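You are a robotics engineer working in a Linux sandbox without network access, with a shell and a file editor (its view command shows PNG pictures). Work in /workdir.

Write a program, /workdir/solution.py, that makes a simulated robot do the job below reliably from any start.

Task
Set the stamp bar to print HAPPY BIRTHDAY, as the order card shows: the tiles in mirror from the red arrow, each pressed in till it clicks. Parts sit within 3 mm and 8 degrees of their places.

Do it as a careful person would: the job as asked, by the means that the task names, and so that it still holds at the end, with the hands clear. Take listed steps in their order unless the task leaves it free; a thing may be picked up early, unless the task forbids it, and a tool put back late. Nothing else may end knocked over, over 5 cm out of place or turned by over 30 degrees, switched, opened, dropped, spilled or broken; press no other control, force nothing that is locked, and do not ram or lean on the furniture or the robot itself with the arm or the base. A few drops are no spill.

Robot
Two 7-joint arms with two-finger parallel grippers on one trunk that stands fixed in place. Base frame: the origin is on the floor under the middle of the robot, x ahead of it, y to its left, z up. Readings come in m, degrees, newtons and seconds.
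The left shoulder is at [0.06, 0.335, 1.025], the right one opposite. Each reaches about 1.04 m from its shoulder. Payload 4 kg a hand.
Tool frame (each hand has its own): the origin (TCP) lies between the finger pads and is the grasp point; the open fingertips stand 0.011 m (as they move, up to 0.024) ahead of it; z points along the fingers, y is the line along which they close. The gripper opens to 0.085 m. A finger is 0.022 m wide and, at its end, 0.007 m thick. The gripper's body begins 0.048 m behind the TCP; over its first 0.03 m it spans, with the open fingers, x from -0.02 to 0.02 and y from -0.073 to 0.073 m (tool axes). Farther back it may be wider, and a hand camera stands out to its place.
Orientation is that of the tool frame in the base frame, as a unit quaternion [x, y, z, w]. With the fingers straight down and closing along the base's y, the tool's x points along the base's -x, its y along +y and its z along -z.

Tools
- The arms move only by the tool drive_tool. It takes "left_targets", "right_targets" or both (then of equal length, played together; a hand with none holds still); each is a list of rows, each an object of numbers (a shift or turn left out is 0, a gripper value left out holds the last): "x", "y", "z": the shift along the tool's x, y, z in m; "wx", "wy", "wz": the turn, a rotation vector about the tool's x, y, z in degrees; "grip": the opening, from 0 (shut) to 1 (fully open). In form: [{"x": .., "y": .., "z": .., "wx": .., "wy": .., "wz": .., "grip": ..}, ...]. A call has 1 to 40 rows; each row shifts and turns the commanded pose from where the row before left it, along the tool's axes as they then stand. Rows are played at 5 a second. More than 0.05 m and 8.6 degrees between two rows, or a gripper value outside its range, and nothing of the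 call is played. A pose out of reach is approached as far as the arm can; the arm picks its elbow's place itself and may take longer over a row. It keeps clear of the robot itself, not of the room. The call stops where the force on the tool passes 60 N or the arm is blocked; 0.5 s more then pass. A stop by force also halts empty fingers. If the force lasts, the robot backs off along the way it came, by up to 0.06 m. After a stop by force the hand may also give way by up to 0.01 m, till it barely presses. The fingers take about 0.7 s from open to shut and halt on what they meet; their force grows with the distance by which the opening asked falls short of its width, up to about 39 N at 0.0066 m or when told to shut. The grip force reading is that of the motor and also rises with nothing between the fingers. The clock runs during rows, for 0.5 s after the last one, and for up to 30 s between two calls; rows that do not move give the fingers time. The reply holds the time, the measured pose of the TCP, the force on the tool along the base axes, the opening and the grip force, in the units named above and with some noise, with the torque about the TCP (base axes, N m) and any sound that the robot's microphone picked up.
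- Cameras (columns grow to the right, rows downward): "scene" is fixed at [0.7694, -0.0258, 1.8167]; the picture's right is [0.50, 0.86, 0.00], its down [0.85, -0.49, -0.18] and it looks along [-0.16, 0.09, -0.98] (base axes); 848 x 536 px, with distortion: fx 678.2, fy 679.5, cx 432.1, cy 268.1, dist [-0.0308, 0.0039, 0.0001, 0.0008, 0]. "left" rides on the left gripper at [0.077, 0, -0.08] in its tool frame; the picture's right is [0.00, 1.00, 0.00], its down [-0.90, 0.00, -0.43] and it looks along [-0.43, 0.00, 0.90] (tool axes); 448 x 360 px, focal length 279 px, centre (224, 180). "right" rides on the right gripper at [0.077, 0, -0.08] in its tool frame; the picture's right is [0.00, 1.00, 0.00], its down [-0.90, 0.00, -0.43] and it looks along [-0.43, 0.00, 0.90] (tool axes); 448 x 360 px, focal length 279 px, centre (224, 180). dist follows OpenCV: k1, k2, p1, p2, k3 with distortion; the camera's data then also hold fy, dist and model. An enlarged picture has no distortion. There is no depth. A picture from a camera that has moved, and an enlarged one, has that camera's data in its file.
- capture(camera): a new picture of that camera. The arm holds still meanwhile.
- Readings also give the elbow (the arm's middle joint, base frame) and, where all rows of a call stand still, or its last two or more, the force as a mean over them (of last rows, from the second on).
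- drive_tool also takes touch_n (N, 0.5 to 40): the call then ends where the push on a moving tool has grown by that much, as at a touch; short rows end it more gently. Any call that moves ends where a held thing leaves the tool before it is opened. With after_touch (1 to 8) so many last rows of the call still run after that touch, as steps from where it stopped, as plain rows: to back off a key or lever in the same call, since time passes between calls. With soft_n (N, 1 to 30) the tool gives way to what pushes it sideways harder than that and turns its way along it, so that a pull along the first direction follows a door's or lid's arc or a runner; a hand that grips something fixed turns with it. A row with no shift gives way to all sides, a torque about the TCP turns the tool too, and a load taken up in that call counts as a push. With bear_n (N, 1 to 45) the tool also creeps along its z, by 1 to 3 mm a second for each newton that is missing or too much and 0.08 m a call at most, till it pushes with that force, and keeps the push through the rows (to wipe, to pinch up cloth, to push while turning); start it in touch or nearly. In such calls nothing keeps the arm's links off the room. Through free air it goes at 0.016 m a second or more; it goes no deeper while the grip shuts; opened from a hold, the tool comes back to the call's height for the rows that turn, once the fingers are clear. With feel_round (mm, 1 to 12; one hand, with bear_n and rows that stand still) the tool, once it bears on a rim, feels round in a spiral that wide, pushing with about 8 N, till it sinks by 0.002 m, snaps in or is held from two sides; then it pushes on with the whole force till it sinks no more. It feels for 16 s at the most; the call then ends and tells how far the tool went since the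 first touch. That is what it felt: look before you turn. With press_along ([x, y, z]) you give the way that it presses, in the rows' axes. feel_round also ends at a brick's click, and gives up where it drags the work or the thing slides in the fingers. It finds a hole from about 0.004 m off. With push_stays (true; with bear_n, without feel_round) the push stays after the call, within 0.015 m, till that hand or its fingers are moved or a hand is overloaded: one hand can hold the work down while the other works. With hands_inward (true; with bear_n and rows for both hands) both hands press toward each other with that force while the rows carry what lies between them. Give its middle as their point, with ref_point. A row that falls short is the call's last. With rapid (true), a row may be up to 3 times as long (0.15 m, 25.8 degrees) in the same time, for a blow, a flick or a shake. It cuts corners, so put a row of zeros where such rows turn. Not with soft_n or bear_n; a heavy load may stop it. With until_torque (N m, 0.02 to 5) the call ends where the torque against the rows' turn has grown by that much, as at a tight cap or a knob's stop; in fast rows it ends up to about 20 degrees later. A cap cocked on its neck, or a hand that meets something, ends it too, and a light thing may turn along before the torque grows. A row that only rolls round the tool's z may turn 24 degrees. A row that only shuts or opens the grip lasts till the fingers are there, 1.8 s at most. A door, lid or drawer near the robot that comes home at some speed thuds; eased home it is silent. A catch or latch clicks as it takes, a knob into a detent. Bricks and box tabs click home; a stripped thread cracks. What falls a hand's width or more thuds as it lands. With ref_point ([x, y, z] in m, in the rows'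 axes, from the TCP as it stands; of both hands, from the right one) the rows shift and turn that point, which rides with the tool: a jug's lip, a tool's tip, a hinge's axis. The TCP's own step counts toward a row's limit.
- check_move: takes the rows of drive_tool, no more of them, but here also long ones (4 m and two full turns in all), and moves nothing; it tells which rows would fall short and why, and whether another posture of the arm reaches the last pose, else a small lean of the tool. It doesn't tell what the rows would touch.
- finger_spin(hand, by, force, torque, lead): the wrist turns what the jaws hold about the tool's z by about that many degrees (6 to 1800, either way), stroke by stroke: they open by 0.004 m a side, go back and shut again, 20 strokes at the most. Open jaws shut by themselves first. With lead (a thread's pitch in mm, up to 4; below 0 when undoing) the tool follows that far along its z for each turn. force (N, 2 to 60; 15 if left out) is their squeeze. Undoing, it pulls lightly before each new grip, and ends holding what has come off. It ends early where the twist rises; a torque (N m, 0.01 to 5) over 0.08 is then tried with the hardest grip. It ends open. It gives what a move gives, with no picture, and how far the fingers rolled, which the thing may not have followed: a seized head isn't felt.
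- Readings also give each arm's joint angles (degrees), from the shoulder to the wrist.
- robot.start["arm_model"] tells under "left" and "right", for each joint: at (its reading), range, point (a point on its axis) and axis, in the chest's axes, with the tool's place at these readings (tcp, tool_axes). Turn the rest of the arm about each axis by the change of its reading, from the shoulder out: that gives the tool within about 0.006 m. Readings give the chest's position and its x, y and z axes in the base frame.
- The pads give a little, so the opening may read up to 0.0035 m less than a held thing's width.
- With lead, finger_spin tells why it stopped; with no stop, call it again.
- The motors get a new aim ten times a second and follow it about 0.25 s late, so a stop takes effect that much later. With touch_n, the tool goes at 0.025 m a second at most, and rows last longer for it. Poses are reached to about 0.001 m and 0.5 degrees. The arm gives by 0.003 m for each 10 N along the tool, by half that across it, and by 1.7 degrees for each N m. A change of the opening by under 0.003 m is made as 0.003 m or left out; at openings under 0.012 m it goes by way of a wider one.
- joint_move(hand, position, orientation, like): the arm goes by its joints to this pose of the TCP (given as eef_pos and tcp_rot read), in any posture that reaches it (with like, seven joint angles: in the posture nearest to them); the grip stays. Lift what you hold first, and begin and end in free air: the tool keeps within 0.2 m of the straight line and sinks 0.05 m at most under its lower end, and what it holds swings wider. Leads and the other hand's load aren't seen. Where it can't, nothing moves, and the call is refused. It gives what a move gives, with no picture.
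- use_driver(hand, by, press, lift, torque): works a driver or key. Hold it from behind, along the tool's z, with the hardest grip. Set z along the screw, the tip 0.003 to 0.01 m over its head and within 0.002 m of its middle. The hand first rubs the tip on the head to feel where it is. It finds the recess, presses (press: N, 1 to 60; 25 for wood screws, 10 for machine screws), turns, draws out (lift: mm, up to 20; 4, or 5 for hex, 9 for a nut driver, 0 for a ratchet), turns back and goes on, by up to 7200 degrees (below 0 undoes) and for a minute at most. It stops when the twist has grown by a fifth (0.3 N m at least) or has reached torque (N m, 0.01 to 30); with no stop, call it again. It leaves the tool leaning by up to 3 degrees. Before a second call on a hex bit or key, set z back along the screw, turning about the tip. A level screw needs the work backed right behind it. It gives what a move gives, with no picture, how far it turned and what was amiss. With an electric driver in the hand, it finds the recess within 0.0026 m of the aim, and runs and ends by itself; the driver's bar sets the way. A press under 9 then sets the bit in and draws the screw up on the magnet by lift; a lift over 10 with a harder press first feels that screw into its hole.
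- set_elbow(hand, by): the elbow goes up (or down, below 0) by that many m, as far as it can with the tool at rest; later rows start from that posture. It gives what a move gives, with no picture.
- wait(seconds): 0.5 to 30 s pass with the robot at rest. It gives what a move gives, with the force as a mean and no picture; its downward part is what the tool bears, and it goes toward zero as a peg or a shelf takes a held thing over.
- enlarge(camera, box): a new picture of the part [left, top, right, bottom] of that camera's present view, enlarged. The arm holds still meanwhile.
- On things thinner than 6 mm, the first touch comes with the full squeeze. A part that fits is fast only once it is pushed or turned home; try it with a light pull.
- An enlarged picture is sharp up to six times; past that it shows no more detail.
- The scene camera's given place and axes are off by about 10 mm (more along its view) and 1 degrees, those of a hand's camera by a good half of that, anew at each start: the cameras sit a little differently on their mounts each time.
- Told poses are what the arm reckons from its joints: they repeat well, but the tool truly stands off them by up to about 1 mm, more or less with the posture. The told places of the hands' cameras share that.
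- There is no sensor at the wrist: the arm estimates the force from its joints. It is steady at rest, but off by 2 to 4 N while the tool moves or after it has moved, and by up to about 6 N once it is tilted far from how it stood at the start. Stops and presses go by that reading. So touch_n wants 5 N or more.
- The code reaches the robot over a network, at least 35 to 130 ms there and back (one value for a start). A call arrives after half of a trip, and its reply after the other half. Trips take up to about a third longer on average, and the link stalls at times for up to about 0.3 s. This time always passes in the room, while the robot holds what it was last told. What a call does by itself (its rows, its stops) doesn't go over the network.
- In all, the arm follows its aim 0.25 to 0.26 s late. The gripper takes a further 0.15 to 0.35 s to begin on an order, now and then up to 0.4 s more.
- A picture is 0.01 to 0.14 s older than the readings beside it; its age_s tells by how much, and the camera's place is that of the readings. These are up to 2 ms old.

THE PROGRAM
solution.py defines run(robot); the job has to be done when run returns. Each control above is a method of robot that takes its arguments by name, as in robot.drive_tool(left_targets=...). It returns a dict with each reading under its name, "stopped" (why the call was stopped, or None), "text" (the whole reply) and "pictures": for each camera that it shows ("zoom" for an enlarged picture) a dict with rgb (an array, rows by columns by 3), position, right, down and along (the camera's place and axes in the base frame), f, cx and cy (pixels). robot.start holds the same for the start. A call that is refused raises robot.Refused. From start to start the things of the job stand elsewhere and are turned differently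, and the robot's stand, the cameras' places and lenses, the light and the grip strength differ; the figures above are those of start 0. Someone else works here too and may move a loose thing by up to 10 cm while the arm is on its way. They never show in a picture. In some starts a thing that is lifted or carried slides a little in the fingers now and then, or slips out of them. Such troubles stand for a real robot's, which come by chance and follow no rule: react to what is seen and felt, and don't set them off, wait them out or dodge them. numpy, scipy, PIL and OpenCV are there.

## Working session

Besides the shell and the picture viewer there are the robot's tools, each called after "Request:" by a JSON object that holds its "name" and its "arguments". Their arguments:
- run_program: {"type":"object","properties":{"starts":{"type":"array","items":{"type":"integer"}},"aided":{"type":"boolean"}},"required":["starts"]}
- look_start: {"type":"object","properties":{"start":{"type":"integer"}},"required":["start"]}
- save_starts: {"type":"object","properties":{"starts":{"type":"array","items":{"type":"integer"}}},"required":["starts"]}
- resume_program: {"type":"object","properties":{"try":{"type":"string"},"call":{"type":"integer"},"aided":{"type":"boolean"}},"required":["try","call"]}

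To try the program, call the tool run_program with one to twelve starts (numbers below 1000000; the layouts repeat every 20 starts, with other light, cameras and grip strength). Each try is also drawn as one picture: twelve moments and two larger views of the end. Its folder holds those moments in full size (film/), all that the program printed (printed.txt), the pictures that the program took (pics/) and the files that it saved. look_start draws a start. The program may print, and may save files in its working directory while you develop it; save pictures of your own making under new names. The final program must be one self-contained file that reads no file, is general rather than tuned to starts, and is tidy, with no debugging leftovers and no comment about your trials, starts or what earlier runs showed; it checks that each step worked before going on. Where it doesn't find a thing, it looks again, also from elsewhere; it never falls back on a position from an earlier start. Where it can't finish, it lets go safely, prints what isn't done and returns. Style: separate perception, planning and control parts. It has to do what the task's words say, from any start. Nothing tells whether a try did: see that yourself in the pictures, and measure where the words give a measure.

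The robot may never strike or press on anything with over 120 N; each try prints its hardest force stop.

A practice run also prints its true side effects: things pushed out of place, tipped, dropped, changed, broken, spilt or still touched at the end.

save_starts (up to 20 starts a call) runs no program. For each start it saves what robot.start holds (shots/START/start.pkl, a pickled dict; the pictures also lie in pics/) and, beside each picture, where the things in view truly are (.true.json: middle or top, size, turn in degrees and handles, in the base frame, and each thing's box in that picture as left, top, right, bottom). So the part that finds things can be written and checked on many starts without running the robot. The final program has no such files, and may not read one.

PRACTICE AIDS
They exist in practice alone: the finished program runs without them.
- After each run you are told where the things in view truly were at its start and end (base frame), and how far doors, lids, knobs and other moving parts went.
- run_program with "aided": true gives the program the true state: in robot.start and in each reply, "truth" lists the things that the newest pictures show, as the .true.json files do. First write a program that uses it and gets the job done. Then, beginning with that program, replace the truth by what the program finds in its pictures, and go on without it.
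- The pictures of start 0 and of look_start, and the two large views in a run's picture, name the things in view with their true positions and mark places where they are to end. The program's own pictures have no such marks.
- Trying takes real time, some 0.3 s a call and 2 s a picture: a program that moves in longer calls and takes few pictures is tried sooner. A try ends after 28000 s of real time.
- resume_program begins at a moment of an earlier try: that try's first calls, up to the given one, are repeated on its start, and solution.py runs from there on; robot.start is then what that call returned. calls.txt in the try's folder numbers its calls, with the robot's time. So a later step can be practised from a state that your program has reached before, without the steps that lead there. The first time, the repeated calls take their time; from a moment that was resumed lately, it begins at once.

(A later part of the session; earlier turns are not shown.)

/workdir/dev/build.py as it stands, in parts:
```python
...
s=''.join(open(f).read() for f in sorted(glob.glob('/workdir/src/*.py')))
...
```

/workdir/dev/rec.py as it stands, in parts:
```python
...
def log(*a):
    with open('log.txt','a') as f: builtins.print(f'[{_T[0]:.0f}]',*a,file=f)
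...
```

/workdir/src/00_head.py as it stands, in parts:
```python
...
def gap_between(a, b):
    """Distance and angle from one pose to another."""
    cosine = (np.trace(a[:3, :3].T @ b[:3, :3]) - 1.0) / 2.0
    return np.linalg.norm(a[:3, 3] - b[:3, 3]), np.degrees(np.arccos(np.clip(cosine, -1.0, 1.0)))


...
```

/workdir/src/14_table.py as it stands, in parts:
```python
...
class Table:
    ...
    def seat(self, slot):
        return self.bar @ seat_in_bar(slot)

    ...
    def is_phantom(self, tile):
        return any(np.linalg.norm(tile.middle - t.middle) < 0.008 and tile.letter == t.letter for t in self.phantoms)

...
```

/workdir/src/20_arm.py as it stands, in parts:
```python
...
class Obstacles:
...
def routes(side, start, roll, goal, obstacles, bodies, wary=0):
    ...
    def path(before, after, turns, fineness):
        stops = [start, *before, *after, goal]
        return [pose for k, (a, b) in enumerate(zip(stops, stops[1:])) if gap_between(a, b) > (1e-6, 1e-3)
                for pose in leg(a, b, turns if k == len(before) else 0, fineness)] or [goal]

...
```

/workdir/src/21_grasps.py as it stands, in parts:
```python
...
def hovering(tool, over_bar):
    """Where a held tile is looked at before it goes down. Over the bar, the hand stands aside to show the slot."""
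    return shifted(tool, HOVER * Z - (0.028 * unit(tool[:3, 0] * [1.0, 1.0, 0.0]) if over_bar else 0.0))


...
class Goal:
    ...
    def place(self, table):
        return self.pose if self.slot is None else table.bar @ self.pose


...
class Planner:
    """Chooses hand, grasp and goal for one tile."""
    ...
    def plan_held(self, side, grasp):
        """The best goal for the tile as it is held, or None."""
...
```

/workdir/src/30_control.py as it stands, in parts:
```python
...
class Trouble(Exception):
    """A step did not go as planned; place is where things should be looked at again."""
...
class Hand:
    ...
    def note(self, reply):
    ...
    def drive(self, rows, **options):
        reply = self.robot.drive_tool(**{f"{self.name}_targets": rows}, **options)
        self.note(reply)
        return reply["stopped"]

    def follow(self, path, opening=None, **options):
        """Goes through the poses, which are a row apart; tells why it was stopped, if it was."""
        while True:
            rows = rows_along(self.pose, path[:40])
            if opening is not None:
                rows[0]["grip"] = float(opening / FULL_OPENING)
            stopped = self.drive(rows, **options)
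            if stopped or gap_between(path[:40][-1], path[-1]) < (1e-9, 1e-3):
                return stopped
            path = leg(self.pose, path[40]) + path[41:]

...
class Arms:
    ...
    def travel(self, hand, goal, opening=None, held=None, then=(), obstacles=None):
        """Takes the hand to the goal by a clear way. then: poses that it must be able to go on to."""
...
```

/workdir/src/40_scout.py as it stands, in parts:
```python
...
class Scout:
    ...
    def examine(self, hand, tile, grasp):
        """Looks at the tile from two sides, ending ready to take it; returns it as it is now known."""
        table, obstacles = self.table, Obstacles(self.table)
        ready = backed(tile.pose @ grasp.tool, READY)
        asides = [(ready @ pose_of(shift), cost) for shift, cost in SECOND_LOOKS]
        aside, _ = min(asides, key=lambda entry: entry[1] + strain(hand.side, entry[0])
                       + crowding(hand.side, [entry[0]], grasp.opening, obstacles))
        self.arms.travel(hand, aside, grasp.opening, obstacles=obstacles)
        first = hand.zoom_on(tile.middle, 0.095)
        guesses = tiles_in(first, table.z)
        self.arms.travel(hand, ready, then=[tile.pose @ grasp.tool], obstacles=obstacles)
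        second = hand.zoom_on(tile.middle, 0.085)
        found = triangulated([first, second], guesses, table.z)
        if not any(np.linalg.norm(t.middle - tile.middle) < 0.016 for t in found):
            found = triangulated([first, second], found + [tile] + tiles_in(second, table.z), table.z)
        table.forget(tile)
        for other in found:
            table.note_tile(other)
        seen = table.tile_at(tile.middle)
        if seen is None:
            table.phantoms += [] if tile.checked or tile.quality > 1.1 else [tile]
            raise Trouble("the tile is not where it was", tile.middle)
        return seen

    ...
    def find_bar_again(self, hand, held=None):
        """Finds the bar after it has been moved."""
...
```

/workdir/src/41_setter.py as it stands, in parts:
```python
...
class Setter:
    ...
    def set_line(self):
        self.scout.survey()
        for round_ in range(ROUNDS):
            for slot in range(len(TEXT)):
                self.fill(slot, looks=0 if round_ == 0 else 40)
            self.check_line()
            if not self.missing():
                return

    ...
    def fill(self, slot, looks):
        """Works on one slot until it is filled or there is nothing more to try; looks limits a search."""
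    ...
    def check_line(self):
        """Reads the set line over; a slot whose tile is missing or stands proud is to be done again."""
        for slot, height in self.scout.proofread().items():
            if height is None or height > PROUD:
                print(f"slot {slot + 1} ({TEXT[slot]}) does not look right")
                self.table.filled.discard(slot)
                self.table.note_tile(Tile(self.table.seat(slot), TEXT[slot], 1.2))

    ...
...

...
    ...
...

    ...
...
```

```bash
    def plan(self, tile, slot, stay=0.4):
        """stay is what it is worth to go on with the hand that is busy."""
        planner = Planner(self.table, tile, slot if tile.letter == TEXT[slot] else None, self.barred)
        return planner.plan({hand.side: (hand.pose, stay * (hand is not self.arms.busy)) for hand in self.arms.hands})

    @contextlib.contextmanager
    def barring(self, side, tool):
        """If the step fails, later plans keep away from that pose."""
        try:
            yield
        except Trouble:
            self.barred.append((side, tool))
            raise

    # ---- taking a tile

    def pick_up(self, hand, tile, grasp):
        tool = tile.pose @ grasp.tool
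        distance, angle = gap_between(hand.pose, backed(tool, READY))
        if distance > 0.02 or angle > 15.0:
            self.arms.travel(hand, backed(tool, READY), grasp.opening, then=[tool])
            view = hand.zoom_on(tile.middle, 0.085)
            seen = settle_tile([view], tile.pose, tile.letter, slack=(0.5 * MM,) * 3 + (0.01,) * 3)
            if seen is None or np.linalg.norm(seen.middle - tile.middle) > 4 * MM:
                self.table.forget(tile)
                raise Trouble("the tile is not where it was", tile.middle)
            tile.pose, tool = seen.pose, shifted(tool, seen.middle - tile.middle)
        hand.follow(leg(hand.pose, backed(tool, 0.6 * READY)), grasp.opening)
        hand.feel_toward(tool, 10.0)
        self.table.forget(tile)
        arrived = gap_between(hand.pose, tool)[0] < 3 * MM
        if arrived:
            hand.grip(0.0)
        if not arrived or abs(hand.opening - grasp.width) > 2.5 * MM:
            what = f"shut to {hand.opening / MM:.1f} mm" if arrived else "met something on their way down"
            hand.let_go(max(grasp.opening, hand.opening + 4 * MM * arrived))
            raise Trouble(f"the fingers {what}", tile.middle)
        self.tile, self.held = tile, Grasp(inverse(tile.pose) @ hand.pose, grasp.width)
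        hand.follow(list(approach(hand.pose)[3:]))
        self.check_hold(hand)

    def check_hold(self, hand):
        if hand.opening < TILE_BODY[1, 0]:
            raise Trouble("the tile has left the fingers")

    def look_in_hand(self, hand):
        """Corrects how the tile is held by a look at it; tells whether it has slid much."""
        self.check_hold(hand)
        view = hand.zoom_on(carry(hand.pose @ inverse(self.held.tool), TILE_MIDDLE), 0.06)
        seen = grasp_seen(view, hand.pose, self.held.tool, self.tile.letter)
        if seen is None:
            return False
        distance, angle = gap_between(inverse(seen), inverse(self.held.tool))
        self.held = Grasp(seen, self.held.width)
        return distance > 2.5 * MM or angle > 6.0

    def look_at_slot(self, hand, slot, confirm):
        view = hand.zoom_on(carry(self.table.seat(slot), -SEATED_Z * Z) + 0.02 * hand.pose[:3, 0], 0.13)
        view.hide_tile(hand.pose @ inverse(self.held.tool))
        return self.scout.follow_bar(view, confirm)

    # ---- putting it in its place

    def deliver(self, hand, goal, slot):
        """Takes the held tile to the goal, or to the best one that is left if that will not do."""
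        for _ in range(5):
            if goal is None:
                plan = Planner(self.table, self.tile, slot, self.barred).plan_held(hand.side, self.held)
                if plan is None:
                    break
                goal = plan.goal
            if self.hover_over(hand, goal):
                return self.put_down(hand, goal) if goal.slot is None else self.seat(hand, goal)
            goal = None
        raise Trouble("there is no place for the tile in hand")

    def hover_over(self, hand, goal):
        """Carries the tile to just over the goal; tells whether all is still as planned."""
        tool = goal.place(self.table) @ self.held.tool
        try:
            with self.barring(hand.side, tool):
                self.arms.travel(hand, hovering(tool, goal.slot is not None), held=self.held, then=[tool])
        except Trouble:
            if hand.opening < TILE_BODY[1, 0]:
                self.barred.pop()
                raise
            return False
        slid = self.look_in_hand(hand)
        if goal.slot is not None and not self.look_at_slot(hand, goal.slot, confirm=True):
            self.scout.find_bar_again(hand, self.held)
            return False
        return not slid

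    def seat(self, hand, goal):
        table, slot, heard = self.table, goal.slot, hand.clicks
        for aim in AIMS:
            hand.move(shifted(goal.place(table) @ self.held.tool, OVER_SLOT * Z))
            self.look_in_hand(hand)
            self.look_at_slot(hand, slot, confirm=False)
            tool = shifted(goal.place(table) @ self.held.tool, aim * table.bar[:3, 0])
            hand.follow(wriggle(tool), touch_n=13.0)
            self.check_hold(hand)
            if hand.clicks == heard and hand.pose[2, 3] - tool[2, 3] < THROUGH_MOUTH:
                hand.press()
            height = hand.pose[2, 3] - tool[2, 3]
            if hand.clicks > heard or height < 2.5 * MM:
                break
            hand.follow([shifted(hand.pose, 0.016 * Z)])
        else:
            self.barred.append((hand.side, tool))
            raise Trouble("the tile does not go into its slot")
        tile = self.release(hand)
        view = hand.zoom_on(tile.middle + 0.015 * hand.pose[:3, 0], 0.10)
        if hand.clicks > heard:
            table.filled.add(slot)
            self.scout.follow_bar(view)
        else:
            table.note_tile(tile)

    def put_down(self, hand, goal):
        tool = goal.pose @ self.held.tool
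        hand.move(shifted(tool, 0.01 * Z))
        hand.feel_toward(shifted(tool, -2 * MM * Z), 6.0)
        self.check_hold(hand)
        if hand.pose[2, 3] - tool[2, 3] > 6 * MM:
            self.barred.append((hand.side, tool))
            hand.follow([shifted(hand.pose, HOVER * Z)])
            raise Trouble("the spot for the tile is not free")
        self.table.note_tile(self.release(hand))

    def release(self, hand):
        """Lets go of the held tile and backs off; returns the tile as it was left."""
        tile = Tile(hand.pose @ inverse(self.held.tool), self.tile.letter, self.tile.quality, checked=True)
        opening, self.tile, self.held = self.held.opening, None, None
        hand.let_go(opening)
        return tile

    def press_home(self, hand, tile, slot):
        """Presses a tile that stands in its slot with the shut fingers."""
        table, obstacles = self.table, Obstacles(self.table, without=tile, with_bar=False)
        tools = [table.seat(slot) @ pose_of((FINGERTIP + 4 * MM) * Z, fingers_down(yaw)) for yaw in range(0, 360, 90)]
        tool = min(tools, key=lambda tool: effort(hand.side, tool) + gap_between(tool, hand.pose)[1] / 300.0
                   + crowding(hand.side, [tool], 0.0, obstacles))
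        self.arms.travel(hand, backed(tool, 0.015), opening=0.0, then=[tool])
        hand.feel_toward(backed(tool, -5 * MM), 6.0)
        clicked = hand.press()
        hand.move(backed(tool, 0.02), opening=0.0)
        hand.grip(0.04)
        height = height_in_slot(hand.zoom_on(tile.middle, 0.085), table.seat(slot), TEXT[slot])
        if not clicked and (height is None or height > 1.5 * PROUD):
            raise Trouble("the tile does not click")
        table.forget(tile)
        table.filled.add(slot)

    # ---- when something has gone wrong

    def recover(self, place):
        """Leaves the hand empty and finds out how things lie now."""
        hand = self.arms.busy
        if self.held is not None:
            place = self.empty_hand(hand)
        if place is not None:
            count = len(self.table.tiles)
            if not self.scout.search(lambda: len(self.table.tiles) > count, [place], 2):
                self.lost_at.append(place)

    def empty_hand(self, hand):
        """Sets the held tile down; returns where to look for it if it may not be where it was meant to go."""
        if hand.opening > TILE_BODY[1, 0]:
            try:
                return self.deliver(hand, None, None)
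            except Trouble as trouble:
                print(f"setting the tile aside: {trouble}")
        if hand.opening > TILE_BODY[1, 0]:
            hand.feel_toward(shifted(hand.pose, (self.table.z + 0.02 - hand.pose[2, 3]) * Z), 6.0)
        return self.release(hand).middle

    def stand_clear(self):
        if self.held is not None:
            self.empty_hand(self.arms.busy)
        self.arms.rest()


def run(robot):
    setter = Setter(robot)
    for step in (setter.set_line, setter.stand_clear):
        try:
            step()
        except (Trouble, robot.Refused) as trouble:
            print(f"Gave up: {trouble}")
    missing = ", ".join(f"{TEXT[slot]} in slot {slot + 1}" for slot in setter.missing())
    print(f"Not done: {missing}" if missing else "The bar is set: every tile has been pressed home.")
E
sed -i 's/^import copy$/import contextlib\nimport copy/' src/00_head.py
cat > dev/x4.py <<'E'
# ---- dev tracing
def _yaw(p): return round(float(np.degrees(np.arctan2(p[1,0],p[0,0]))))
def _t(t): return f'{t.letter}:{t.quality:.2f}{t.middle.round(3)}y{_yaw(t.pose)}t{t.tilt:.0f}' if t else None
def _g(g):
    p=inverse(g.tool); return f'{(p[:3,3]*1000).round(1)} p{np.degrees(np.arctan2(p[0,2],-p[2,2])):.0f} w{g.width*1000:.0f}'
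def _wrap(cls,name,before=None,after=None):
    f=getattr(cls,name) if cls else globals()[name]
    def g(*a,**k):
        if before: before(*a,**k)
        c=time.process_time(); r=f(*a,**k)
        if after: after(r,time.process_time()-c,*a,**k)
        return r
    setattr(cls,name,g) if cls else globals().__setitem__(name,g)
_R=[None]; _t0=time.time()
def _dump(s,name):
    T=s.table; pickle.dump(dict(bar=T.bar,z=T.z,cloud=T.cloud,filled=set(T.filled),tiles=[(x.pose,x.letter,x.quality) for x in T.tiles],cams=[(h.camera.mount,h.camera.cast) for h in s.arms.hands],n=_R[0].n),open(name,'wb'))
def _surveyed(r,c,s):
    _dump(s,'state.pkl'); log('SURVEY call',_R[0].n,'real',round(time.time()-_t0),'cpu',round(c),'bar',s.table.bar[:3,3],_yaw(s.table.bar),len(s.table.tiles),' '.join(map(_t,s.table.tiles)))
    for h in s.arms.hands: log(' mount',(h.camera.mount[:3,3]*1000).round(1),np.degrees(rotation_vector(h.camera.mount[:3,:3])).round(2),h.camera.cast)
_wrap(Scout,'survey',after=_surveyed)
_wrap(Scout,'calibrate',after=lambda r,c,s,h,v:log(' calibrated',h.name,s.table.bar[:3,3],np.degrees(s.table.bar[:2,2]).round(2)))
_wrap(Setter,'advance',before=lambda s,slot,looks:log('ADVANCE',slot,TEXT[slot],'call',_R[0].n))
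_wrap(Setter,'plan',after=lambda p,c,s,t,slot,**k:log(' plan',_t(t),p and f'side {p.side:.0f} cost {p.cost:.1f} {"slot" if p.goal.slot is not None else "PARK "+str(p.goal.pose[:2,3].round(3))} {_g(p.grasp)} tilt {tilt_of(t.pose@p.grasp.tool):.0f}/{tilt_of(p.goal.place(s.table)@p.grasp.tool):.0f}',f'cpu {c:.1f}'))
_wrap(Scout,'examine',after=lambda r,c,*a:log(' examined',_t(r),'call',_R[0].n))
_wrap(Setter,'pick_up',after=lambda r,c,s,h,*a:log(' picked',_g(s.held),h.opening))
_wrap(None,'grasp_seen',after=lambda r,c,*a:log('  in hand',_R[0].n,'NOT SEEN' if r is None else _g(Grasp(r,0))))
_B=[None]
_wrap(Scout,'follow_bar',before=lambda s,*a,**k:_B.__setitem__(0,s.table.bar),after=lambda r,c,s,*a,**k:log('  bar',_R[0].n,((inverse(_B[0])@s.table.bar)[:3,3]*1000).round(1) if r else 'NOT SEEN'))
_S=[None]
def _height(h): 
    s=_S[0]
    return s.held and min(((inverse(s.table.seat(k))@h.pose@inverse(s.held.tool))[:3,3]*1000 for k in range(14)),key=np.linalg.norm).round(1)
_wrap(Hand,'follow',after=lambda r,c,h,path,*a,**k:k.get('touch_n',0)>=13 and log('  wriggle' if k['touch_n']==13 else '  press',_R[0].n,_height(h),'clicks',h.clicks))
_wrap(Setter,'put_down',after=lambda r,c,s,h,g:log(' put down',_t(s.table.tiles[-1])))
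_wrap(Setter,'press_home',before=lambda *a:log(' PRESS HOME'))
_wrap(Scout,'find_bar_again',before=lambda *a:log(' FIND BAR AGAIN'))
_wrap(Scout,'look_over',after=lambda r,c,s,place,yaws,*a:log(' looked over',np.round(place,3),yaws,'call',_R[0].n,''.join(t.letter or '?' for t in s.table.tiles)))
_wrap(Scout,'proofread',after=lambda r,c,s:log('PROOF',_R[0].n,{k:v if v is None else round(float(v)*1000,1) for k,v in r.items()}))
_wrap(Setter,'__init__',after=lambda r,c,s,robot:_S.__setitem__(0,s))
_wrap(Setter,'recover',before=lambda s,place:_dump(s,f'state{_R[0].n}.pkl'))
def print(*a): log('PRINT',*a,'call',_R[0].n); builtins.print(*a)
_run=run
def run(robot):
    _R[0]=Rec(robot)
    try: _run(_R[0])
    except Exception: log(traceback.format_exc()); raise
    finally: log('END real',round(time.time()-_t0),'cpu',round(time.process_time()))
E
cat > dev/rec.py <<'E'
# ---- dev recorder
import pickle, time, builtins, traceback
_T=[0.0]
def log(*a):
    with open('log.txt','a') as f: builtins.print(f'[{_T[0]:.0f}]',*a,file=f)
np.set_printoptions(precision=4,suppress=True,linewidth=170)
class Rec:
    def __init__(s,robot):
        s._r=robot; s.start=robot.start; s.Refused=robot.Refused; s.n=0; s.truth=robot.start.get('truth')
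        s._save('start',{},robot.start)
    def _save(s,name,kw,r):
        r=dict(r); r['pictures']={k:{**v,'rgb':cv2.imencode('.png',np.asarray(v['rgb']))[1]} for k,v in (r.get('pictures') or {}).items() if k!='scene'}
        with open(f'rec{s.n//150}.pkl','ab') as f: pickle.dump((name,kw,r),f)
    def __getattr__(s,name):
        def call(**kw):
            r=getattr(s._r,name)(**kw); s.n+=1; s._save(name,kw,r); _T[0]=r.get('t',_T[0])
            if name=='drive_tool':
                extra=[l[:150] for l in r['text'].split('\n') if not l.startswith(('left_','right_','chest','t:','truth','left joints','right joints'))]
                extra=[l.split(':')[0]+' touch' if 'changed by as much' in l else l for l in extra]
                if extra: log('  #',s.n,kw.get('touch_n',''),extra)
            if name=='check_move' and 'fall short' in r['text']: log('  #',s.n,r['text'][:200])
            return r
        return call
E
python dev/build.py dev/rec.py dev/x4.py; python -m pyflakes solution.py 2>&1 | head
```

```text
2371 lines
python3.13: No module named pyflakes
```

```bash
cd /workdir; cat > dev/ed.py <<'E'
def sub(f,old,new,n=1):
    f='/workdir/'+f; s=open(f).read(); assert s.count(old)>=1,(f,old); open(f,'w').write(s.replace(old,new) if n==0 else s.replace(old,new,n))
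def between(f,a,b,new):
    f='/workdir/'+f; s=open(f).read(); i=s.index(a); j=s.index(b,i) if b else len(s); open(f,'w').write(s[:i]+new+s[j:])
E
python - <<'E'
exec(open('/workdir/dev/ed.py').read())
sub('src/30_control.py','if stopped or gap_between(path[:40][-1], path[-1]) < (1e-9, 1e-3):','if stopped or len(path) <= 40:')
sub('src/20_arm.py','if gap_between(a, b) > (1e-6, 1e-3)','if not np.allclose(a, b)')
sub('src/30_control.py','''        self.note(reply)
        return reply["stopped"]
''','''        self.note(reply)
        if reply["stopped"] and "touch_n" not in options:
            self.note(self.robot.wait(seconds=0.5))        # fingers that have lost a tile shut meanwhile
        return reply["stopped"]
''')
sub('src/41_setter.py','self.fill(slot, looks=0 if round_ == 0 else 40)','self.fill(slot, looks=18 if round_ == 0 else 36)')
sub('src/41_setter.py','''            self.check_line()
''','''            self.check_line()
            self.table.phantoms.clear()
''')
sub('src/14_table.py','''        return any(np.linalg.norm(tile.middle - t.middle) < 0.008 and tile.letter == t.letter for t in self.phantoms)''','''        alike = [np.linalg.norm(tile.middle - t.middle) < 0.008 and tile.letter == t.letter for t in self.phantoms]
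        return sum(alike) >= 2''')
sub('src/40_scout.py','table.phantoms += [] if tile.checked or tile.quality > 1.1 else [tile]','table.phantoms.append(tile)')
between('src/41_setter.py','        for _ in range(5):\n            if goal is None','    def seat(','''        bar_is_sure = False
        for _ in range(5):
            if goal is None:
                plan = Planner(self.table, self.tile, slot, self.barred).plan_held(hand.side, self.held)
                if plan is None:
                    break
                goal = plan.goal
            if self.hover_over(hand, goal):
                if goal.slot is None:
                    return self.put_down(hand, goal)
                if self.look_at_slot(hand, goal.slot, confirm=not bar_is_sure):
                    return self.seat(hand, goal)
                self.scout.find_bar_again(hand, self.held)
                bar_is_sure = True
            goal = None
        raise Trouble("there is no place for the tile in hand")

    def hover_over(self, hand, goal):
        """Carries the tile to just over the goal; tells whether it got there, held as before."""
        tool = goal.place(self.table) @ self.held.tool
        try:
            self.arms.travel(hand, hovering(tool, goal.slot is not None), held=self.held, then=[tool])
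        except Trouble:
            self.check_hold(hand)
            self.barred.append((hand.side, tool))
            return False
        return not self.look_in_hand(hand)

''')
E
python dev/build.py dev/rec.py dev/x4.py
```

```text
2375 lines
```

Request:
{"name": "run_program", "arguments": {"starts": [0,1,3,6], "aided": true}}

```text
start 0: the program ran to its end; ended at 667 s after 584 calls; force stops 0; side effects: none; picture: runs/010_start0/film.png
truly, at the start (base frame, m): stamp bar middle [0.65, 0.08, 0.769], turned -90.0 degrees; stamp tile middle [0.596, 0.119, 0.773], turned 65.0 degrees; stamp tile middle [0.562, 0.525, 0.771], turned -175.0 degrees; stamp tile middle [0.68, -0.307, 0.771], turned 17.0 degrees; stamp tile middle [0.526, -0.325, 0.771], turned 17.0 degrees; stamp tile middle [0.72, -0.189, 0.771], turned 149.0 degrees; stamp tile middle [0.804, -0.148, 0.771], turned 66.0 degrees; stamp tile middle [0.732, 0.479, 0.771], turned 69.0 degrees; stamp tile middle [0.73, 0.245, 0.771], turned -132.0 degrees; stamp tile middle [0.486, -0.089, 0.771], turned 100.0 degrees; stamp tile middle [0.708, -0.041, 0.771], turned 162.0 degrees; stamp tile middle [0.492, 0.284, 0.771], turned -114.0 degrees; stamp tile middle [0.587, 0.165, 0.773], turned -115.0 degrees; stamp tile middle [0.487, -0.239, 0.771], turned -45.0 degrees; stamp tile middle [0.6, -0.257, 0.777], turned -90.0 degrees; letter holder middle [0.6, -0.205, 0.765], turned -90.0 degrees
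truly, at the end (base frame, m): stamp bar middle [0.652, 0.08, 0.769], turned -90.0 degrees; stamp tile middle [0.652, 0.156, 0.783], turned -90.0 degrees; stamp tile middle [0.653, -0.038, 0.783], turned -90.0 degrees; stamp tile middle [0.652, 0.005, 0.783], turned -90.0 degrees; stamp tile middle [0.652, -0.017, 0.783], turned -90.0 degrees; stamp tile middle [0.652, 0.026, 0.783], turned -90.0 degrees; stamp tile middle [0.652, 0.048, 0.783], turned -90.0 degrees; stamp tile middle [0.652, 0.07, 0.783], turned -90.0 degrees; stamp tile middle [0.652, 0.091, 0.783], turned 90.0 degrees; stamp tile middle [0.652, 0.113, 0.783], turned -89.0 degrees; stamp tile middle [0.652, 0.134, 0.783], turned -90.0 degrees; stamp tile middle [0.653, -0.06, 0.783], turned 90.0 degrees; stamp tile middle [0.652, 0.178, 0.783], turned -90.0 degrees; stamp tile middle [0.651, 0.199, 0.783], turned -90.0 degrees; stamp tile middle [0.651, 0.221, 0.783], turned -90.0 degrees; stamp tile middle [0.542, 0.313, 0.777], turned -90.0 degrees
truly, parts that move: spray bottle trigger turns from 0 (shut) to 20 (open) degrees: -0 at the start, -0 to -0 on the way, -0 at the end; turntable plate turns from 0 (shut) to 360 (open) degrees: -0 at the start, -0 to -0 on the way, -0 at the end
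slot 14 (Y): the fingers met something on their way down
The bar is set: every tile has been pressed home.

start 1: the program ran to its end; ended at 637 s after 539 calls; force stops 0; side effects: none; picture: runs/010_start1/film.png
truly, at the start (base frame, m): stamp bar middle [0.535, 0.05, 0.771], turned 106.0 degrees; stamp tile middle [0.5, 0.263, 0.777], turned -90.0 degrees; stamp tile middle [0.434, 0.429, 0.771], turned -98.0 degrees; stamp tile middle [0.556, -0.374, 0.771], turned 172.0 degrees; stamp tile middle [0.481, -0.375, 0.771], turned -131.0 degrees; stamp tile middle [0.392, -0.333, 0.771], turned 135.0 degrees; stamp tile middle [0.388, -0.236, 0.771], turned -82.0 degrees; stamp tile middle [0.397, 0.382, 0.771], turned -82.0 degrees; stamp tile middle [0.405, 0.135, 0.771], turned 156.0 degrees; stamp tile middle [0.664, -0.243, 0.771], turned 81.0 degrees; stamp tile middle [0.404, 0.032, 0.771], turned -166.0 degrees; stamp tile middle [0.509, 0.46, 0.771], turned -76.0 degrees; stamp tile middle [0.642, 0.417, 0.771], turned -65.0 degrees; stamp tile middle [0.598, 0.333, 0.773], turned -53.0 degrees; stamp tile middle [0.627, -0.304, 0.771], turned -91.0 degrees; spray bottle trigger middle [0.728, -0.308, 0.985], turned to -0.0 degrees (shut 0.0, open 20.0)
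truly, at the end (base frame, m): stamp bar middle [0.538, 0.05, 0.771], turned 105.0 degrees; stamp tile middle [0.501, 0.186, 0.785], turned -75.0 degrees; stamp tile middle [0.507, 0.165, 0.785], turned 105.0 degrees; stamp tile middle [0.518, 0.123, 0.785], turned 105.0 degrees; stamp tile middle [0.513, 0.144, 0.785], turned 106.0 degrees; stamp tile middle [0.524, 0.102, 0.785], turned 105.0 degrees; stamp tile middle [0.53, 0.081, 0.785], turned 105.0 degrees; stamp tile middle [0.535, 0.061, 0.785], turned 105.0 degrees; stamp tile middle [0.541, 0.04, 0.784], turned 106.0 degrees; stamp tile middle [0.547, 0.019, 0.784], turned 105.0 degrees; stamp tile middle [0.553, -0.002, 0.784], turned 105.0 degrees; stamp tile middle [0.558, -0.023, 0.784], turned -75.0 degrees; stamp tile middle [0.564, -0.044, 0.784], turned 105.0 degrees; stamp tile middle [0.57, -0.064, 0.784], turned 105.0 degrees; stamp tile middle [0.575, -0.085, 0.784], turned 105.0 degrees; stamp tile middle [0.499, 0.316, 0.777], turned -90.0 degrees
truly, parts that move: spray bottle trigger turns from 0 (shut) to 20 (open) degrees: -0 at the start, -0 to -0 on the way, -0 at the end
slot 10 (T): row 1 steps farther than a row can; nothing moved
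The bar is set: every tile has been pressed home.

start 3: the program ran to its end; ended at 895 s after 683 calls; force stops 0; side effects: none; picture: runs/010_start3/film.png
truly, at the start (base frame, m): stamp bar middle [0.574, 0.063, 0.771], turned -64.0 degrees; stamp tile middle [0.666, 0.26, 0.77], turned 77.0 degrees; stamp tile middle [0.483, 0.462, 0.771], turned 0.0 degrees; stamp tile middle [0.834, -0.16, 0.771], turned 36.0 degrees; stamp tile middle [0.65, -0.316, 0.771], turned -160.0 degrees; stamp tile middle [0.486, -0.19, 0.77], turned -31.0 degrees; stamp tile middle [0.53, -0.311, 0.771], turned 104.0 degrees; stamp tile middle [0.632, 0.526, 0.771], turned -164.0 degrees; stamp tile middle [0.74, 0.484, 0.771], turned -92.0 degrees; stamp tile middle [0.711, -0.058, 0.771], turned 132.0 degrees; stamp tile middle [0.589, -0.321, 0.771], turned -58.0 degrees; stamp tile middle [0.49, 0.322, 0.771], turned 132.0 degrees; stamp tile middle [0.805, 0.444, 0.771], turned 75.0 degrees; stamp tile middle [0.704, 0.228, 0.771], turned 12.0 degrees; stamp tile middle [0.489, -0.159, 0.771], turned 147.0 degrees; stamp tile middle [0.542, 0.313, 0.777], turned -90.0 degrees
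truly, at the end (base frame, m): stamp bar middle [0.579, 0.059, 0.771], turned -64.0 degrees; stamp tile middle [0.546, 0.127, 0.785], turned 116.0 degrees; stamp tile middle [0.632, -0.047, 0.785], turned -64.0 degrees; stamp tile middle [0.613, -0.008, 0.785], turned -63.0 degrees; stamp tile middle [0.622, -0.028, 0.785], turned -64.0 degrees; stamp tile middle [0.517, 0.185, 0.785], turned -63.0 degrees; stamp tile middle [0.594, 0.03, 0.785], turned -64.0 degrees; stamp tile middle [0.584, 0.05, 0.785], turned -63.0 degrees; stamp tile middle [0.575, 0.069, 0.785], turned 116.0 degrees; stamp tile middle [0.565, 0.088, 0.785], turned -64.0 degrees; stamp tile middle [0.555, 0.108, 0.785], turned -64.0 degrees; stamp tile middle [0.641, -0.067, 0.785], turned 116.0 degrees; stamp tile middle [0.805, 0.444, 0.771], turned 75.0 degrees; stamp tile middle [0.527, 0.166, 0.785], turned -64.0 degrees; stamp tile middle [0.603, 0.011, 0.785], turned -64.0 degrees; stamp tile middle [0.542, 0.313, 0.777], turned -90.0 degrees
truly, parts that move: spray bottle trigger turns from 0 (shut) to 20 (open) degrees: -0 at the start, -0 to -0 on the way, -0 at the end; turntable plate turns from 0 (shut) to 360 (open) degrees: -0 at the start, -0 to -0 on the way, -0 at the end
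slot 2 (A): the tile is not where it was
slot 11 (H): the tile is not where it was
slot 11 (H): the tile is not where it was
slot 11 (H): the tile is not where it was
slot 11 (H): the tile is not where it was
slot 13 (A): row 1 steps farther than a row can; nothing moved
Not done: D in slot 12

start 6: the program ran to its end; ended at 746 s after 660 calls; force stops 0; side effects: none; picture: runs/010_start6/film.png
truly, at the start (base frame, m): stamp bar middle [0.563, -0.072, 0.769], turned -93.0 degrees; stamp tile middle [0.626, 0.16, 0.771], turned 46.0 degrees; stamp tile middle [0.384, 0.165, 0.771], turned -10.0 degrees; stamp tile middle [0.439, -0.156, 0.773], turned 71.0 degrees; stamp tile middle [0.487, -0.178, 0.773], turned -150.0 degrees; stamp tile middle [0.439, -0.099, 0.773], turned 131.0 degrees; stamp tile middle [0.417, -0.226, 0.771], turned 33.0 degrees; stamp tile middle [0.488, 0.009, 0.773], turned 100.0 degrees; stamp tile middle [0.438, 0.345, 0.771], turned 169.0 degrees; stamp tile middle [0.6, -0.487, 0.771], turned -80.0 degrees; stamp tile middle [0.577, -0.449, 0.773], turned 42.0 degrees; stamp tile middle [0.425, 0.113, 0.772], turned 112.0 degrees; stamp tile middle [0.445, 0.003, 0.773], turned 113.0 degrees; stamp tile middle [0.634, 0.031, 0.771], turned -151.0 degrees; stamp tile middle [0.503, -0.07, 0.772], turned -98.0 degrees; spray bottle trigger middle [0.728, -0.408, 0.985], turned to -0.0 degrees (shut 0.0, open 20.0)
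truly, at the end (base frame, m): stamp bar middle [0.563, -0.072, 0.769], turned -93.0 degrees; stamp tile middle [0.566, 0.003, 0.783], turned 88.0 degrees; stamp tile middle [0.557, -0.191, 0.783], turned -93.0 degrees; stamp tile middle [0.559, -0.148, 0.783], turned -93.0 degrees; stamp tile middle [0.558, -0.169, 0.783], turned -93.0 degrees; stamp tile middle [0.56, -0.126, 0.783], turned -93.0 degrees; stamp tile middle [0.561, -0.105, 0.783], turned -92.0 degrees; stamp tile middle [0.562, -0.083, 0.783], turned -93.0 degrees; stamp tile middle [0.563, -0.062, 0.783], turned -92.0 degrees; stamp tile middle [0.564, -0.04, 0.783], turned -93.0 degrees; stamp tile middle [0.565, -0.018, 0.783], turned -93.0 degrees; stamp tile middle [0.556, -0.213, 0.783], turned -93.0 degrees; stamp tile middle [0.567, 0.025, 0.783], turned -92.0 degrees; stamp tile middle [0.568, 0.046, 0.783], turned -92.0 degrees; stamp tile middle [0.569, 0.068, 0.783], turned -92.0 degrees; stamp tile middle [0.48, -0.416, 0.777], turned -87.0 degrees
truly, parts that move: spray bottle trigger turns from 0 (shut) to 20 (open) degrees: -0 at the start, -0 to -0 on the way, -0 at the end; turntable plate turns from 0 (shut) to 360 (open) degrees: -0 at the start, -0 to -0 on the way, -0 at the end
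slot 1 (H): the tile is not where it was
slot 8 (I): the tile does not go into its slot
slot 8 (I): row 1 steps farther than a row can; nothing moved
The bar is set: every tile has been pressed home.
```

```bash
cd /workdir; for s in 0 1 3 6; do tail -1 runs/010_start$s/log.txt; done; cut -c1-190 runs/010_start0/log.txt | head -120
```

```text
[667] END real 1479 cpu 64
[637] END real 1426 cpu 51
[895] END real 1961 cpu 218
[746] END real 1686 cpu 91
[67]   # 70 6.0 ['stopped in row 1 (left hand) touch']
[68]  calibrated left [0.6504 0.0802 0.7789] [-0.    0.05]
[89]   # 86 6.0 ['stopped in row 1 (right hand) touch']
[90]  calibrated right [0.6508 0.0799 0.7805] [ 0.01 -0.21]
[120] SURVEY call 138 real 275 cpu 29 bar [0.6508 0.0799 0.7805] -90 18 D:1.15[0.737 0.365 0.774]y117t1 I:1.18[0.729 0.245 0.771]y-132t1 B:1.18[0.73  0.478 0.774]y69t1 E:1.08[0.601 0.364 0.7
[120]  mount [-0.2  4.   1.4] [ 0.16  0.38 -0.14] [-0.0499  0.0707]
[120]  mount [2.3 4.2 5.4] [-0.39  0.01  0.16] [ 0.0133 -0.0877]
[120] ADVANCE 0 H call 138
[120]  plan H:1.17[0.596 0.121 0.775]y65t10 side -1 cost 3.7 slot [ 3.6  0.  15. ] p10 w27 tilt 11/10 cpu 0.4
[120]  plan H:1.18[0.493 0.284 0.771]y66t1 side -1 cost 1.2 slot [ 1.1  0.  14.6] p10 w27 tilt 11/10 cpu 0.0
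[126]  examined H:1.13[0.493 0.284 0.771]y66t2 call 144
[126]  plan H:1.13[0.493 0.284 0.771]y66t2 side -1 cost 0.8 slot [ 1.1  0.  14.6] p10 w27 tilt 12/10 cpu 0.0
[131]  picked [ 1.1 -0.1 14.4] p10 w27 0.0269
[136]   in hand 151 [ 1.1  0.1 14.3] p11 w0
[136]   bar 152 [ 0.4 -0.2 -0. ]
[137]   in hand 154 [ 1.2  0.2 14.2] p10 w0
[137]   bar 155 [ 0.4 -0.1 -0.1]
[141]   wriggle 156 [-0.9  0.5  2. ] clicks 0
[143]   press 157 [-0.8  0.5  0.9] clicks 0
[146]   # 158 40.0 ['heard: snap']
[146]   press 158 [-0.9  0.6 -0.5] clicks 1
[148]   bar 161 [-0.6  0.7 -0. ]
[148] ADVANCE 1 A call 161
[148]  plan A:1.17[0.588 0.165 0.773]y-114t1 side 1 cost 1.4 slot [ 2.5  0.  14.5] p0 w27 tilt 1/0 cpu 0.0
[148]  plan A:1.15[0.563 0.524 0.772]y-175t1 side 1 cost 1.1 slot [-2.5  0.  14.5] p0 w27 tilt 1/0 cpu 0.0
[156]  examined A:1.13[0.562 0.524 0.77 ]y-175t0 call 169
[156]  plan A:1.13[0.562 0.524 0.77 ]y-175t0 side 1 cost 0.7 slot [-2.5  0.  14.5] p0 w27 tilt 0/0 cpu 0.0
[160]  picked [-2.6  0.  14.8] p0 w27 0.0269
[167]   in hand 176 [-2.6 -0.  14.8] p1 w0
[172]  put down A:1.13[0.56  0.072 0.772]y0t0
[172] ADVANCE 1 A call 180
[172]  plan A:1.17[0.588 0.165 0.773]y-114t1 side 1 cost 1.0 slot [ 2.5  0.  14.5] p0 w27 tilt 1/0 cpu 0.0
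[172]  plan A:1.13[0.56  0.072 0.772]y0t0 side -1 cost 0.9 slot [ 2.5  0.  14.5] p0 w27 tilt 0/0 cpu 0.0
[183]  examined A:1.08[0.559 0.071 0.773]y1t2 call 188
[183]  plan A:1.08[0.559 0.071 0.773]y1t2 side -1 cost 0.3 slot [ 2.5  0.  14.5] p0 w27 tilt 2/0 cpu 0.0
[188]  picked [ 3.  -0.3 14.2] p-0 w27 0.0273
[191]   in hand 195 [ 2.6 -0.2 14.1] p-0 w0
[191]   bar 196 [-0.3 -0.2 -0.1]
[193]   in hand 198 [ 2.5 -0.  14.1] p-0 w0
[193]   bar 199 [-0.  -0.3 -0.1]
[197]   wriggle 200 [0.  0.1 1.3] clicks 1
[199]   press 201 [-0.4  0.1  0.8] clicks 1
[201]   # 202 40.0 ['heard: snap']
[201]   press 202 [-0.6  0.3 -0.8] clicks 2
[204]   bar 205 [ 0.2  0.4 -0.1]
[204] ADVANCE 2 P call 205
[204]  plan P:1.18[ 0.679 -0.308  0.776]y17t2 side -1 cost 9.5 PARK [0.56  0.072] [ 1.1  0.  14.6] p10 w20 tilt 9/10 cpu 0.4
[204]  plan P:1.14[ 0.528 -0.325  0.776]y17t1 side -1 cost 0.7 slot [ 2.5  0.  14.5] p0 w27 tilt 1/0 cpu 0.0
[209]  examined P:1.09[ 0.526 -0.325  0.772]y18t2 call 211
[209]  plan P:1.09[ 0.526 -0.325  0.772]y18t2 side -1 cost 0.3 slot [ 2.5  0.  14.5] p0 w27 tilt 2/0 cpu 0.0
[214]  picked [ 2.4 -0.  14.6] p0 w27 0.0269
[218]   in hand 218 [ 2.6  0.2 14.8] p2 w0
[218]   bar 219 [-0.4 -0.  -0. ]
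[220]   in hand 221 [ 2.6  0.2 14.7] p2 w0
[220]   bar 222 [ 0.1 -0.  -0.1]
[224]   wriggle 223 [0.5 0.4 2. ] clicks 2
[226]   press 224 [0.  0.3 1.3] clicks 2
[228]   # 225 40.0 ['heard: snap']
[228]   press 225 [ 0.2 -0.1  0.1] clicks 3
[230]   bar 228 [-0.2  0.5 -0. ]
[230] ADVANCE 3 P call 228
[230]  plan P:1.18[ 0.679 -0.308  0.776]y17t2 side -1 cost 9.5 PARK [0.56  0.072] [ 1.1  0.  14.6] p10 w20 tilt 9/10 cpu 0.4
[235]  examined P:1.18[ 0.68  -0.307  0.772]y17t1 call 234
[235]  plan P:1.18[ 0.68  -0.307  0.772]y17t1 side -1 cost 9.6 PARK [0.56  0.072] [ 1.1  0.  14.6] p10 w20 tilt 10/10 cpu 0.6
[240]  picked [ 0.7 -0.2 14.5] p10 w20 0.0203
[244]   in hand 241 [ 0.6  0.1 14.7] p11 w0
[249]  put down P:1.18[0.56  0.072 0.774]y120t0
[249] ADVANCE 3 P call 245
[249]  plan P:1.18[0.56  0.072 0.774]y120t0 side -1 cost 0.5 slot [-2.5  0.  14.5] p0 w27 tilt 0/0 cpu 0.0
[255]  examined P:1.11[0.56  0.072 0.773]y121t2 call 251
[255]  plan P:1.11[0.56  0.072 0.773]y121t2 side -1 cost 0.3 slot [-2.5  0.  14.5] p0 w27 tilt 2/0 cpu 0.0
[259]  picked [-2.1  0.  14. ] p-0 w27 0.0273
[265]   in hand 258 [-2.   0.3 13.9] p-4 w0
[265]   bar 259 [0.5 0.  0.1]
[266]   in hand 261 [-2.   0.4 13.8] p-1 w0
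[266]   bar 262 [-0.1 -0.1  0.1]
[270]   wriggle 263 [0.1 0.4 2.2] clicks 3
[272]   # 264 40.0 ['heard: snap']
[272]   press 264 [-0.1 -0.   0.4] clicks 4
[274]   bar 267 [0.2 0.  0. ]
[274] ADVANCE 4 Y call 267
[274]  plan Y:1.18[ 0.719 -0.191  0.774]y149t1 side -1 cost 0.7 slot [ 2.5  0.  14.5] p0 w27 tilt 1/0 cpu 0.0
[274]  plan Y:1.11[ 0.489 -0.24   0.775]y-45t1 side -1 cost 0.8 slot [-2.5  0.  14.5] p0 w27 tilt 1/0 cpu 0.0
[279]  examined Y:1.16[ 0.721 -0.19   0.771]y149t1 call 273
[279]  plan Y:1.16[ 0.721 -0.19   0.771]y149t1 side -1 cost 0.5 slot [ 2.5  0.  14.5] p0 w27 tilt 1/0 cpu 0.0
[284]  picked [ 2.7  0.8 13.8] p-0 w27 0.0269
[291]   in hand 280 [ 2.6  0.6 13.9] p-0 w0
[291]   bar 281 [-0.5 -0.1 -0.1]
[292]   in hand 283 [ 2.6  0.4 14. ] p-0 w0
[292]   bar 284 [-0.2  0.1 -0.1]
[296]   wriggle 285 [0.1 0.2 2.4] clicks 4
[298]   press 286 [0.1 0.2 1.2] clicks 4
[301]   press 287 [0.1 0.3 1.1] clicks 4
[303]   # 288 40.0 ['heard: snap', 'stopped in row 3 (right hand) touch']
[303]   press 288 [-0.7  0.2 -0.4] clicks 5
[306]   bar 291 [ 0.2  0.2 -0.1]
[306] ADVANCE 5 * call 291
[306]  plan *:1.14[ 0.803 -0.15   0.775]y65t1 side -1 cost 11.0 PARK [0.56  0.072] [ 2.2  0.  14.9] p20 w20 tilt 21/20 cpu 0.6
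[311]  examined *:1.17[ 0.804 -0.148  0.771]y66t1 call 297
[311]  plan *:1.17[ 0.804 -0.148  0.771]y66t1 side -1 cost 11.6 PARK [0.56  0.072] [ 2.2  0.  16.9] p20 w20 tilt 21/20 cpu 0.9
[316]  picked [ 2.9  0.1 16.1] p20 w20 0.0203
[319]   in hand 304 [ 2.8  0.2 15.7] p20 w0
[324]  put down *:1.17[0.559 0.072 0.774]y120t0
[324] ADVANCE 5 * call 308
[324]  plan *:1.17[0.559 0.072 0.774]y120t0 side 1 cost 1.0 slot [-2.5  0.  14.5] p0 w27 tilt 0/0 cpu 0.0
[333]  examined *:1.08[0.559 0.073 0.772]y120t3 call 316
[333]  plan *:1.08[0.559 0.073 0.772]y120t3 side 1 cost 0.7 slot [-2.5  0.  14.5] p0 w27 tilt 3/0 cpu 0.0
[338]  picked [-2.2 -1.  14.2] p-0 w27 0.0273
[343]   in hand 323 [-2.2 -0.6 14.2] p-4 w0
[343]   bar 324 [-0.2 -0.2 -0.2]
[344]   in hand 326 [-2.3 -0.4 14.2] p-3 w0
[344]   bar 327 [ 0.  -0.1 -0.1]
[348]   wriggle 328 [ 0.6 -0.3  1.2] clicks 0
[350]   press 329 [ 0.7 -0.2  0.2] clicks 0
[353]   # 330 40.0 ['heard: snap']
[353]   press 330 [ 1.2 -0.  -1.5] clicks 1
[355]   bar 333 [-0.3  0.3 -0.1]
[355] ADVANCE 6 B call 333
[355]  plan B:1.18[0.73  0.478 0.774]y69t1 side 1 cost 12.4 PARK [0.56  0.072] [ 2.2  0.  16.9] p20 w20 tilt 20/20 cpu 1.0
[362]  examined B:1.18[0.732 0.479 0.77 ]y69t1 call 339
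```

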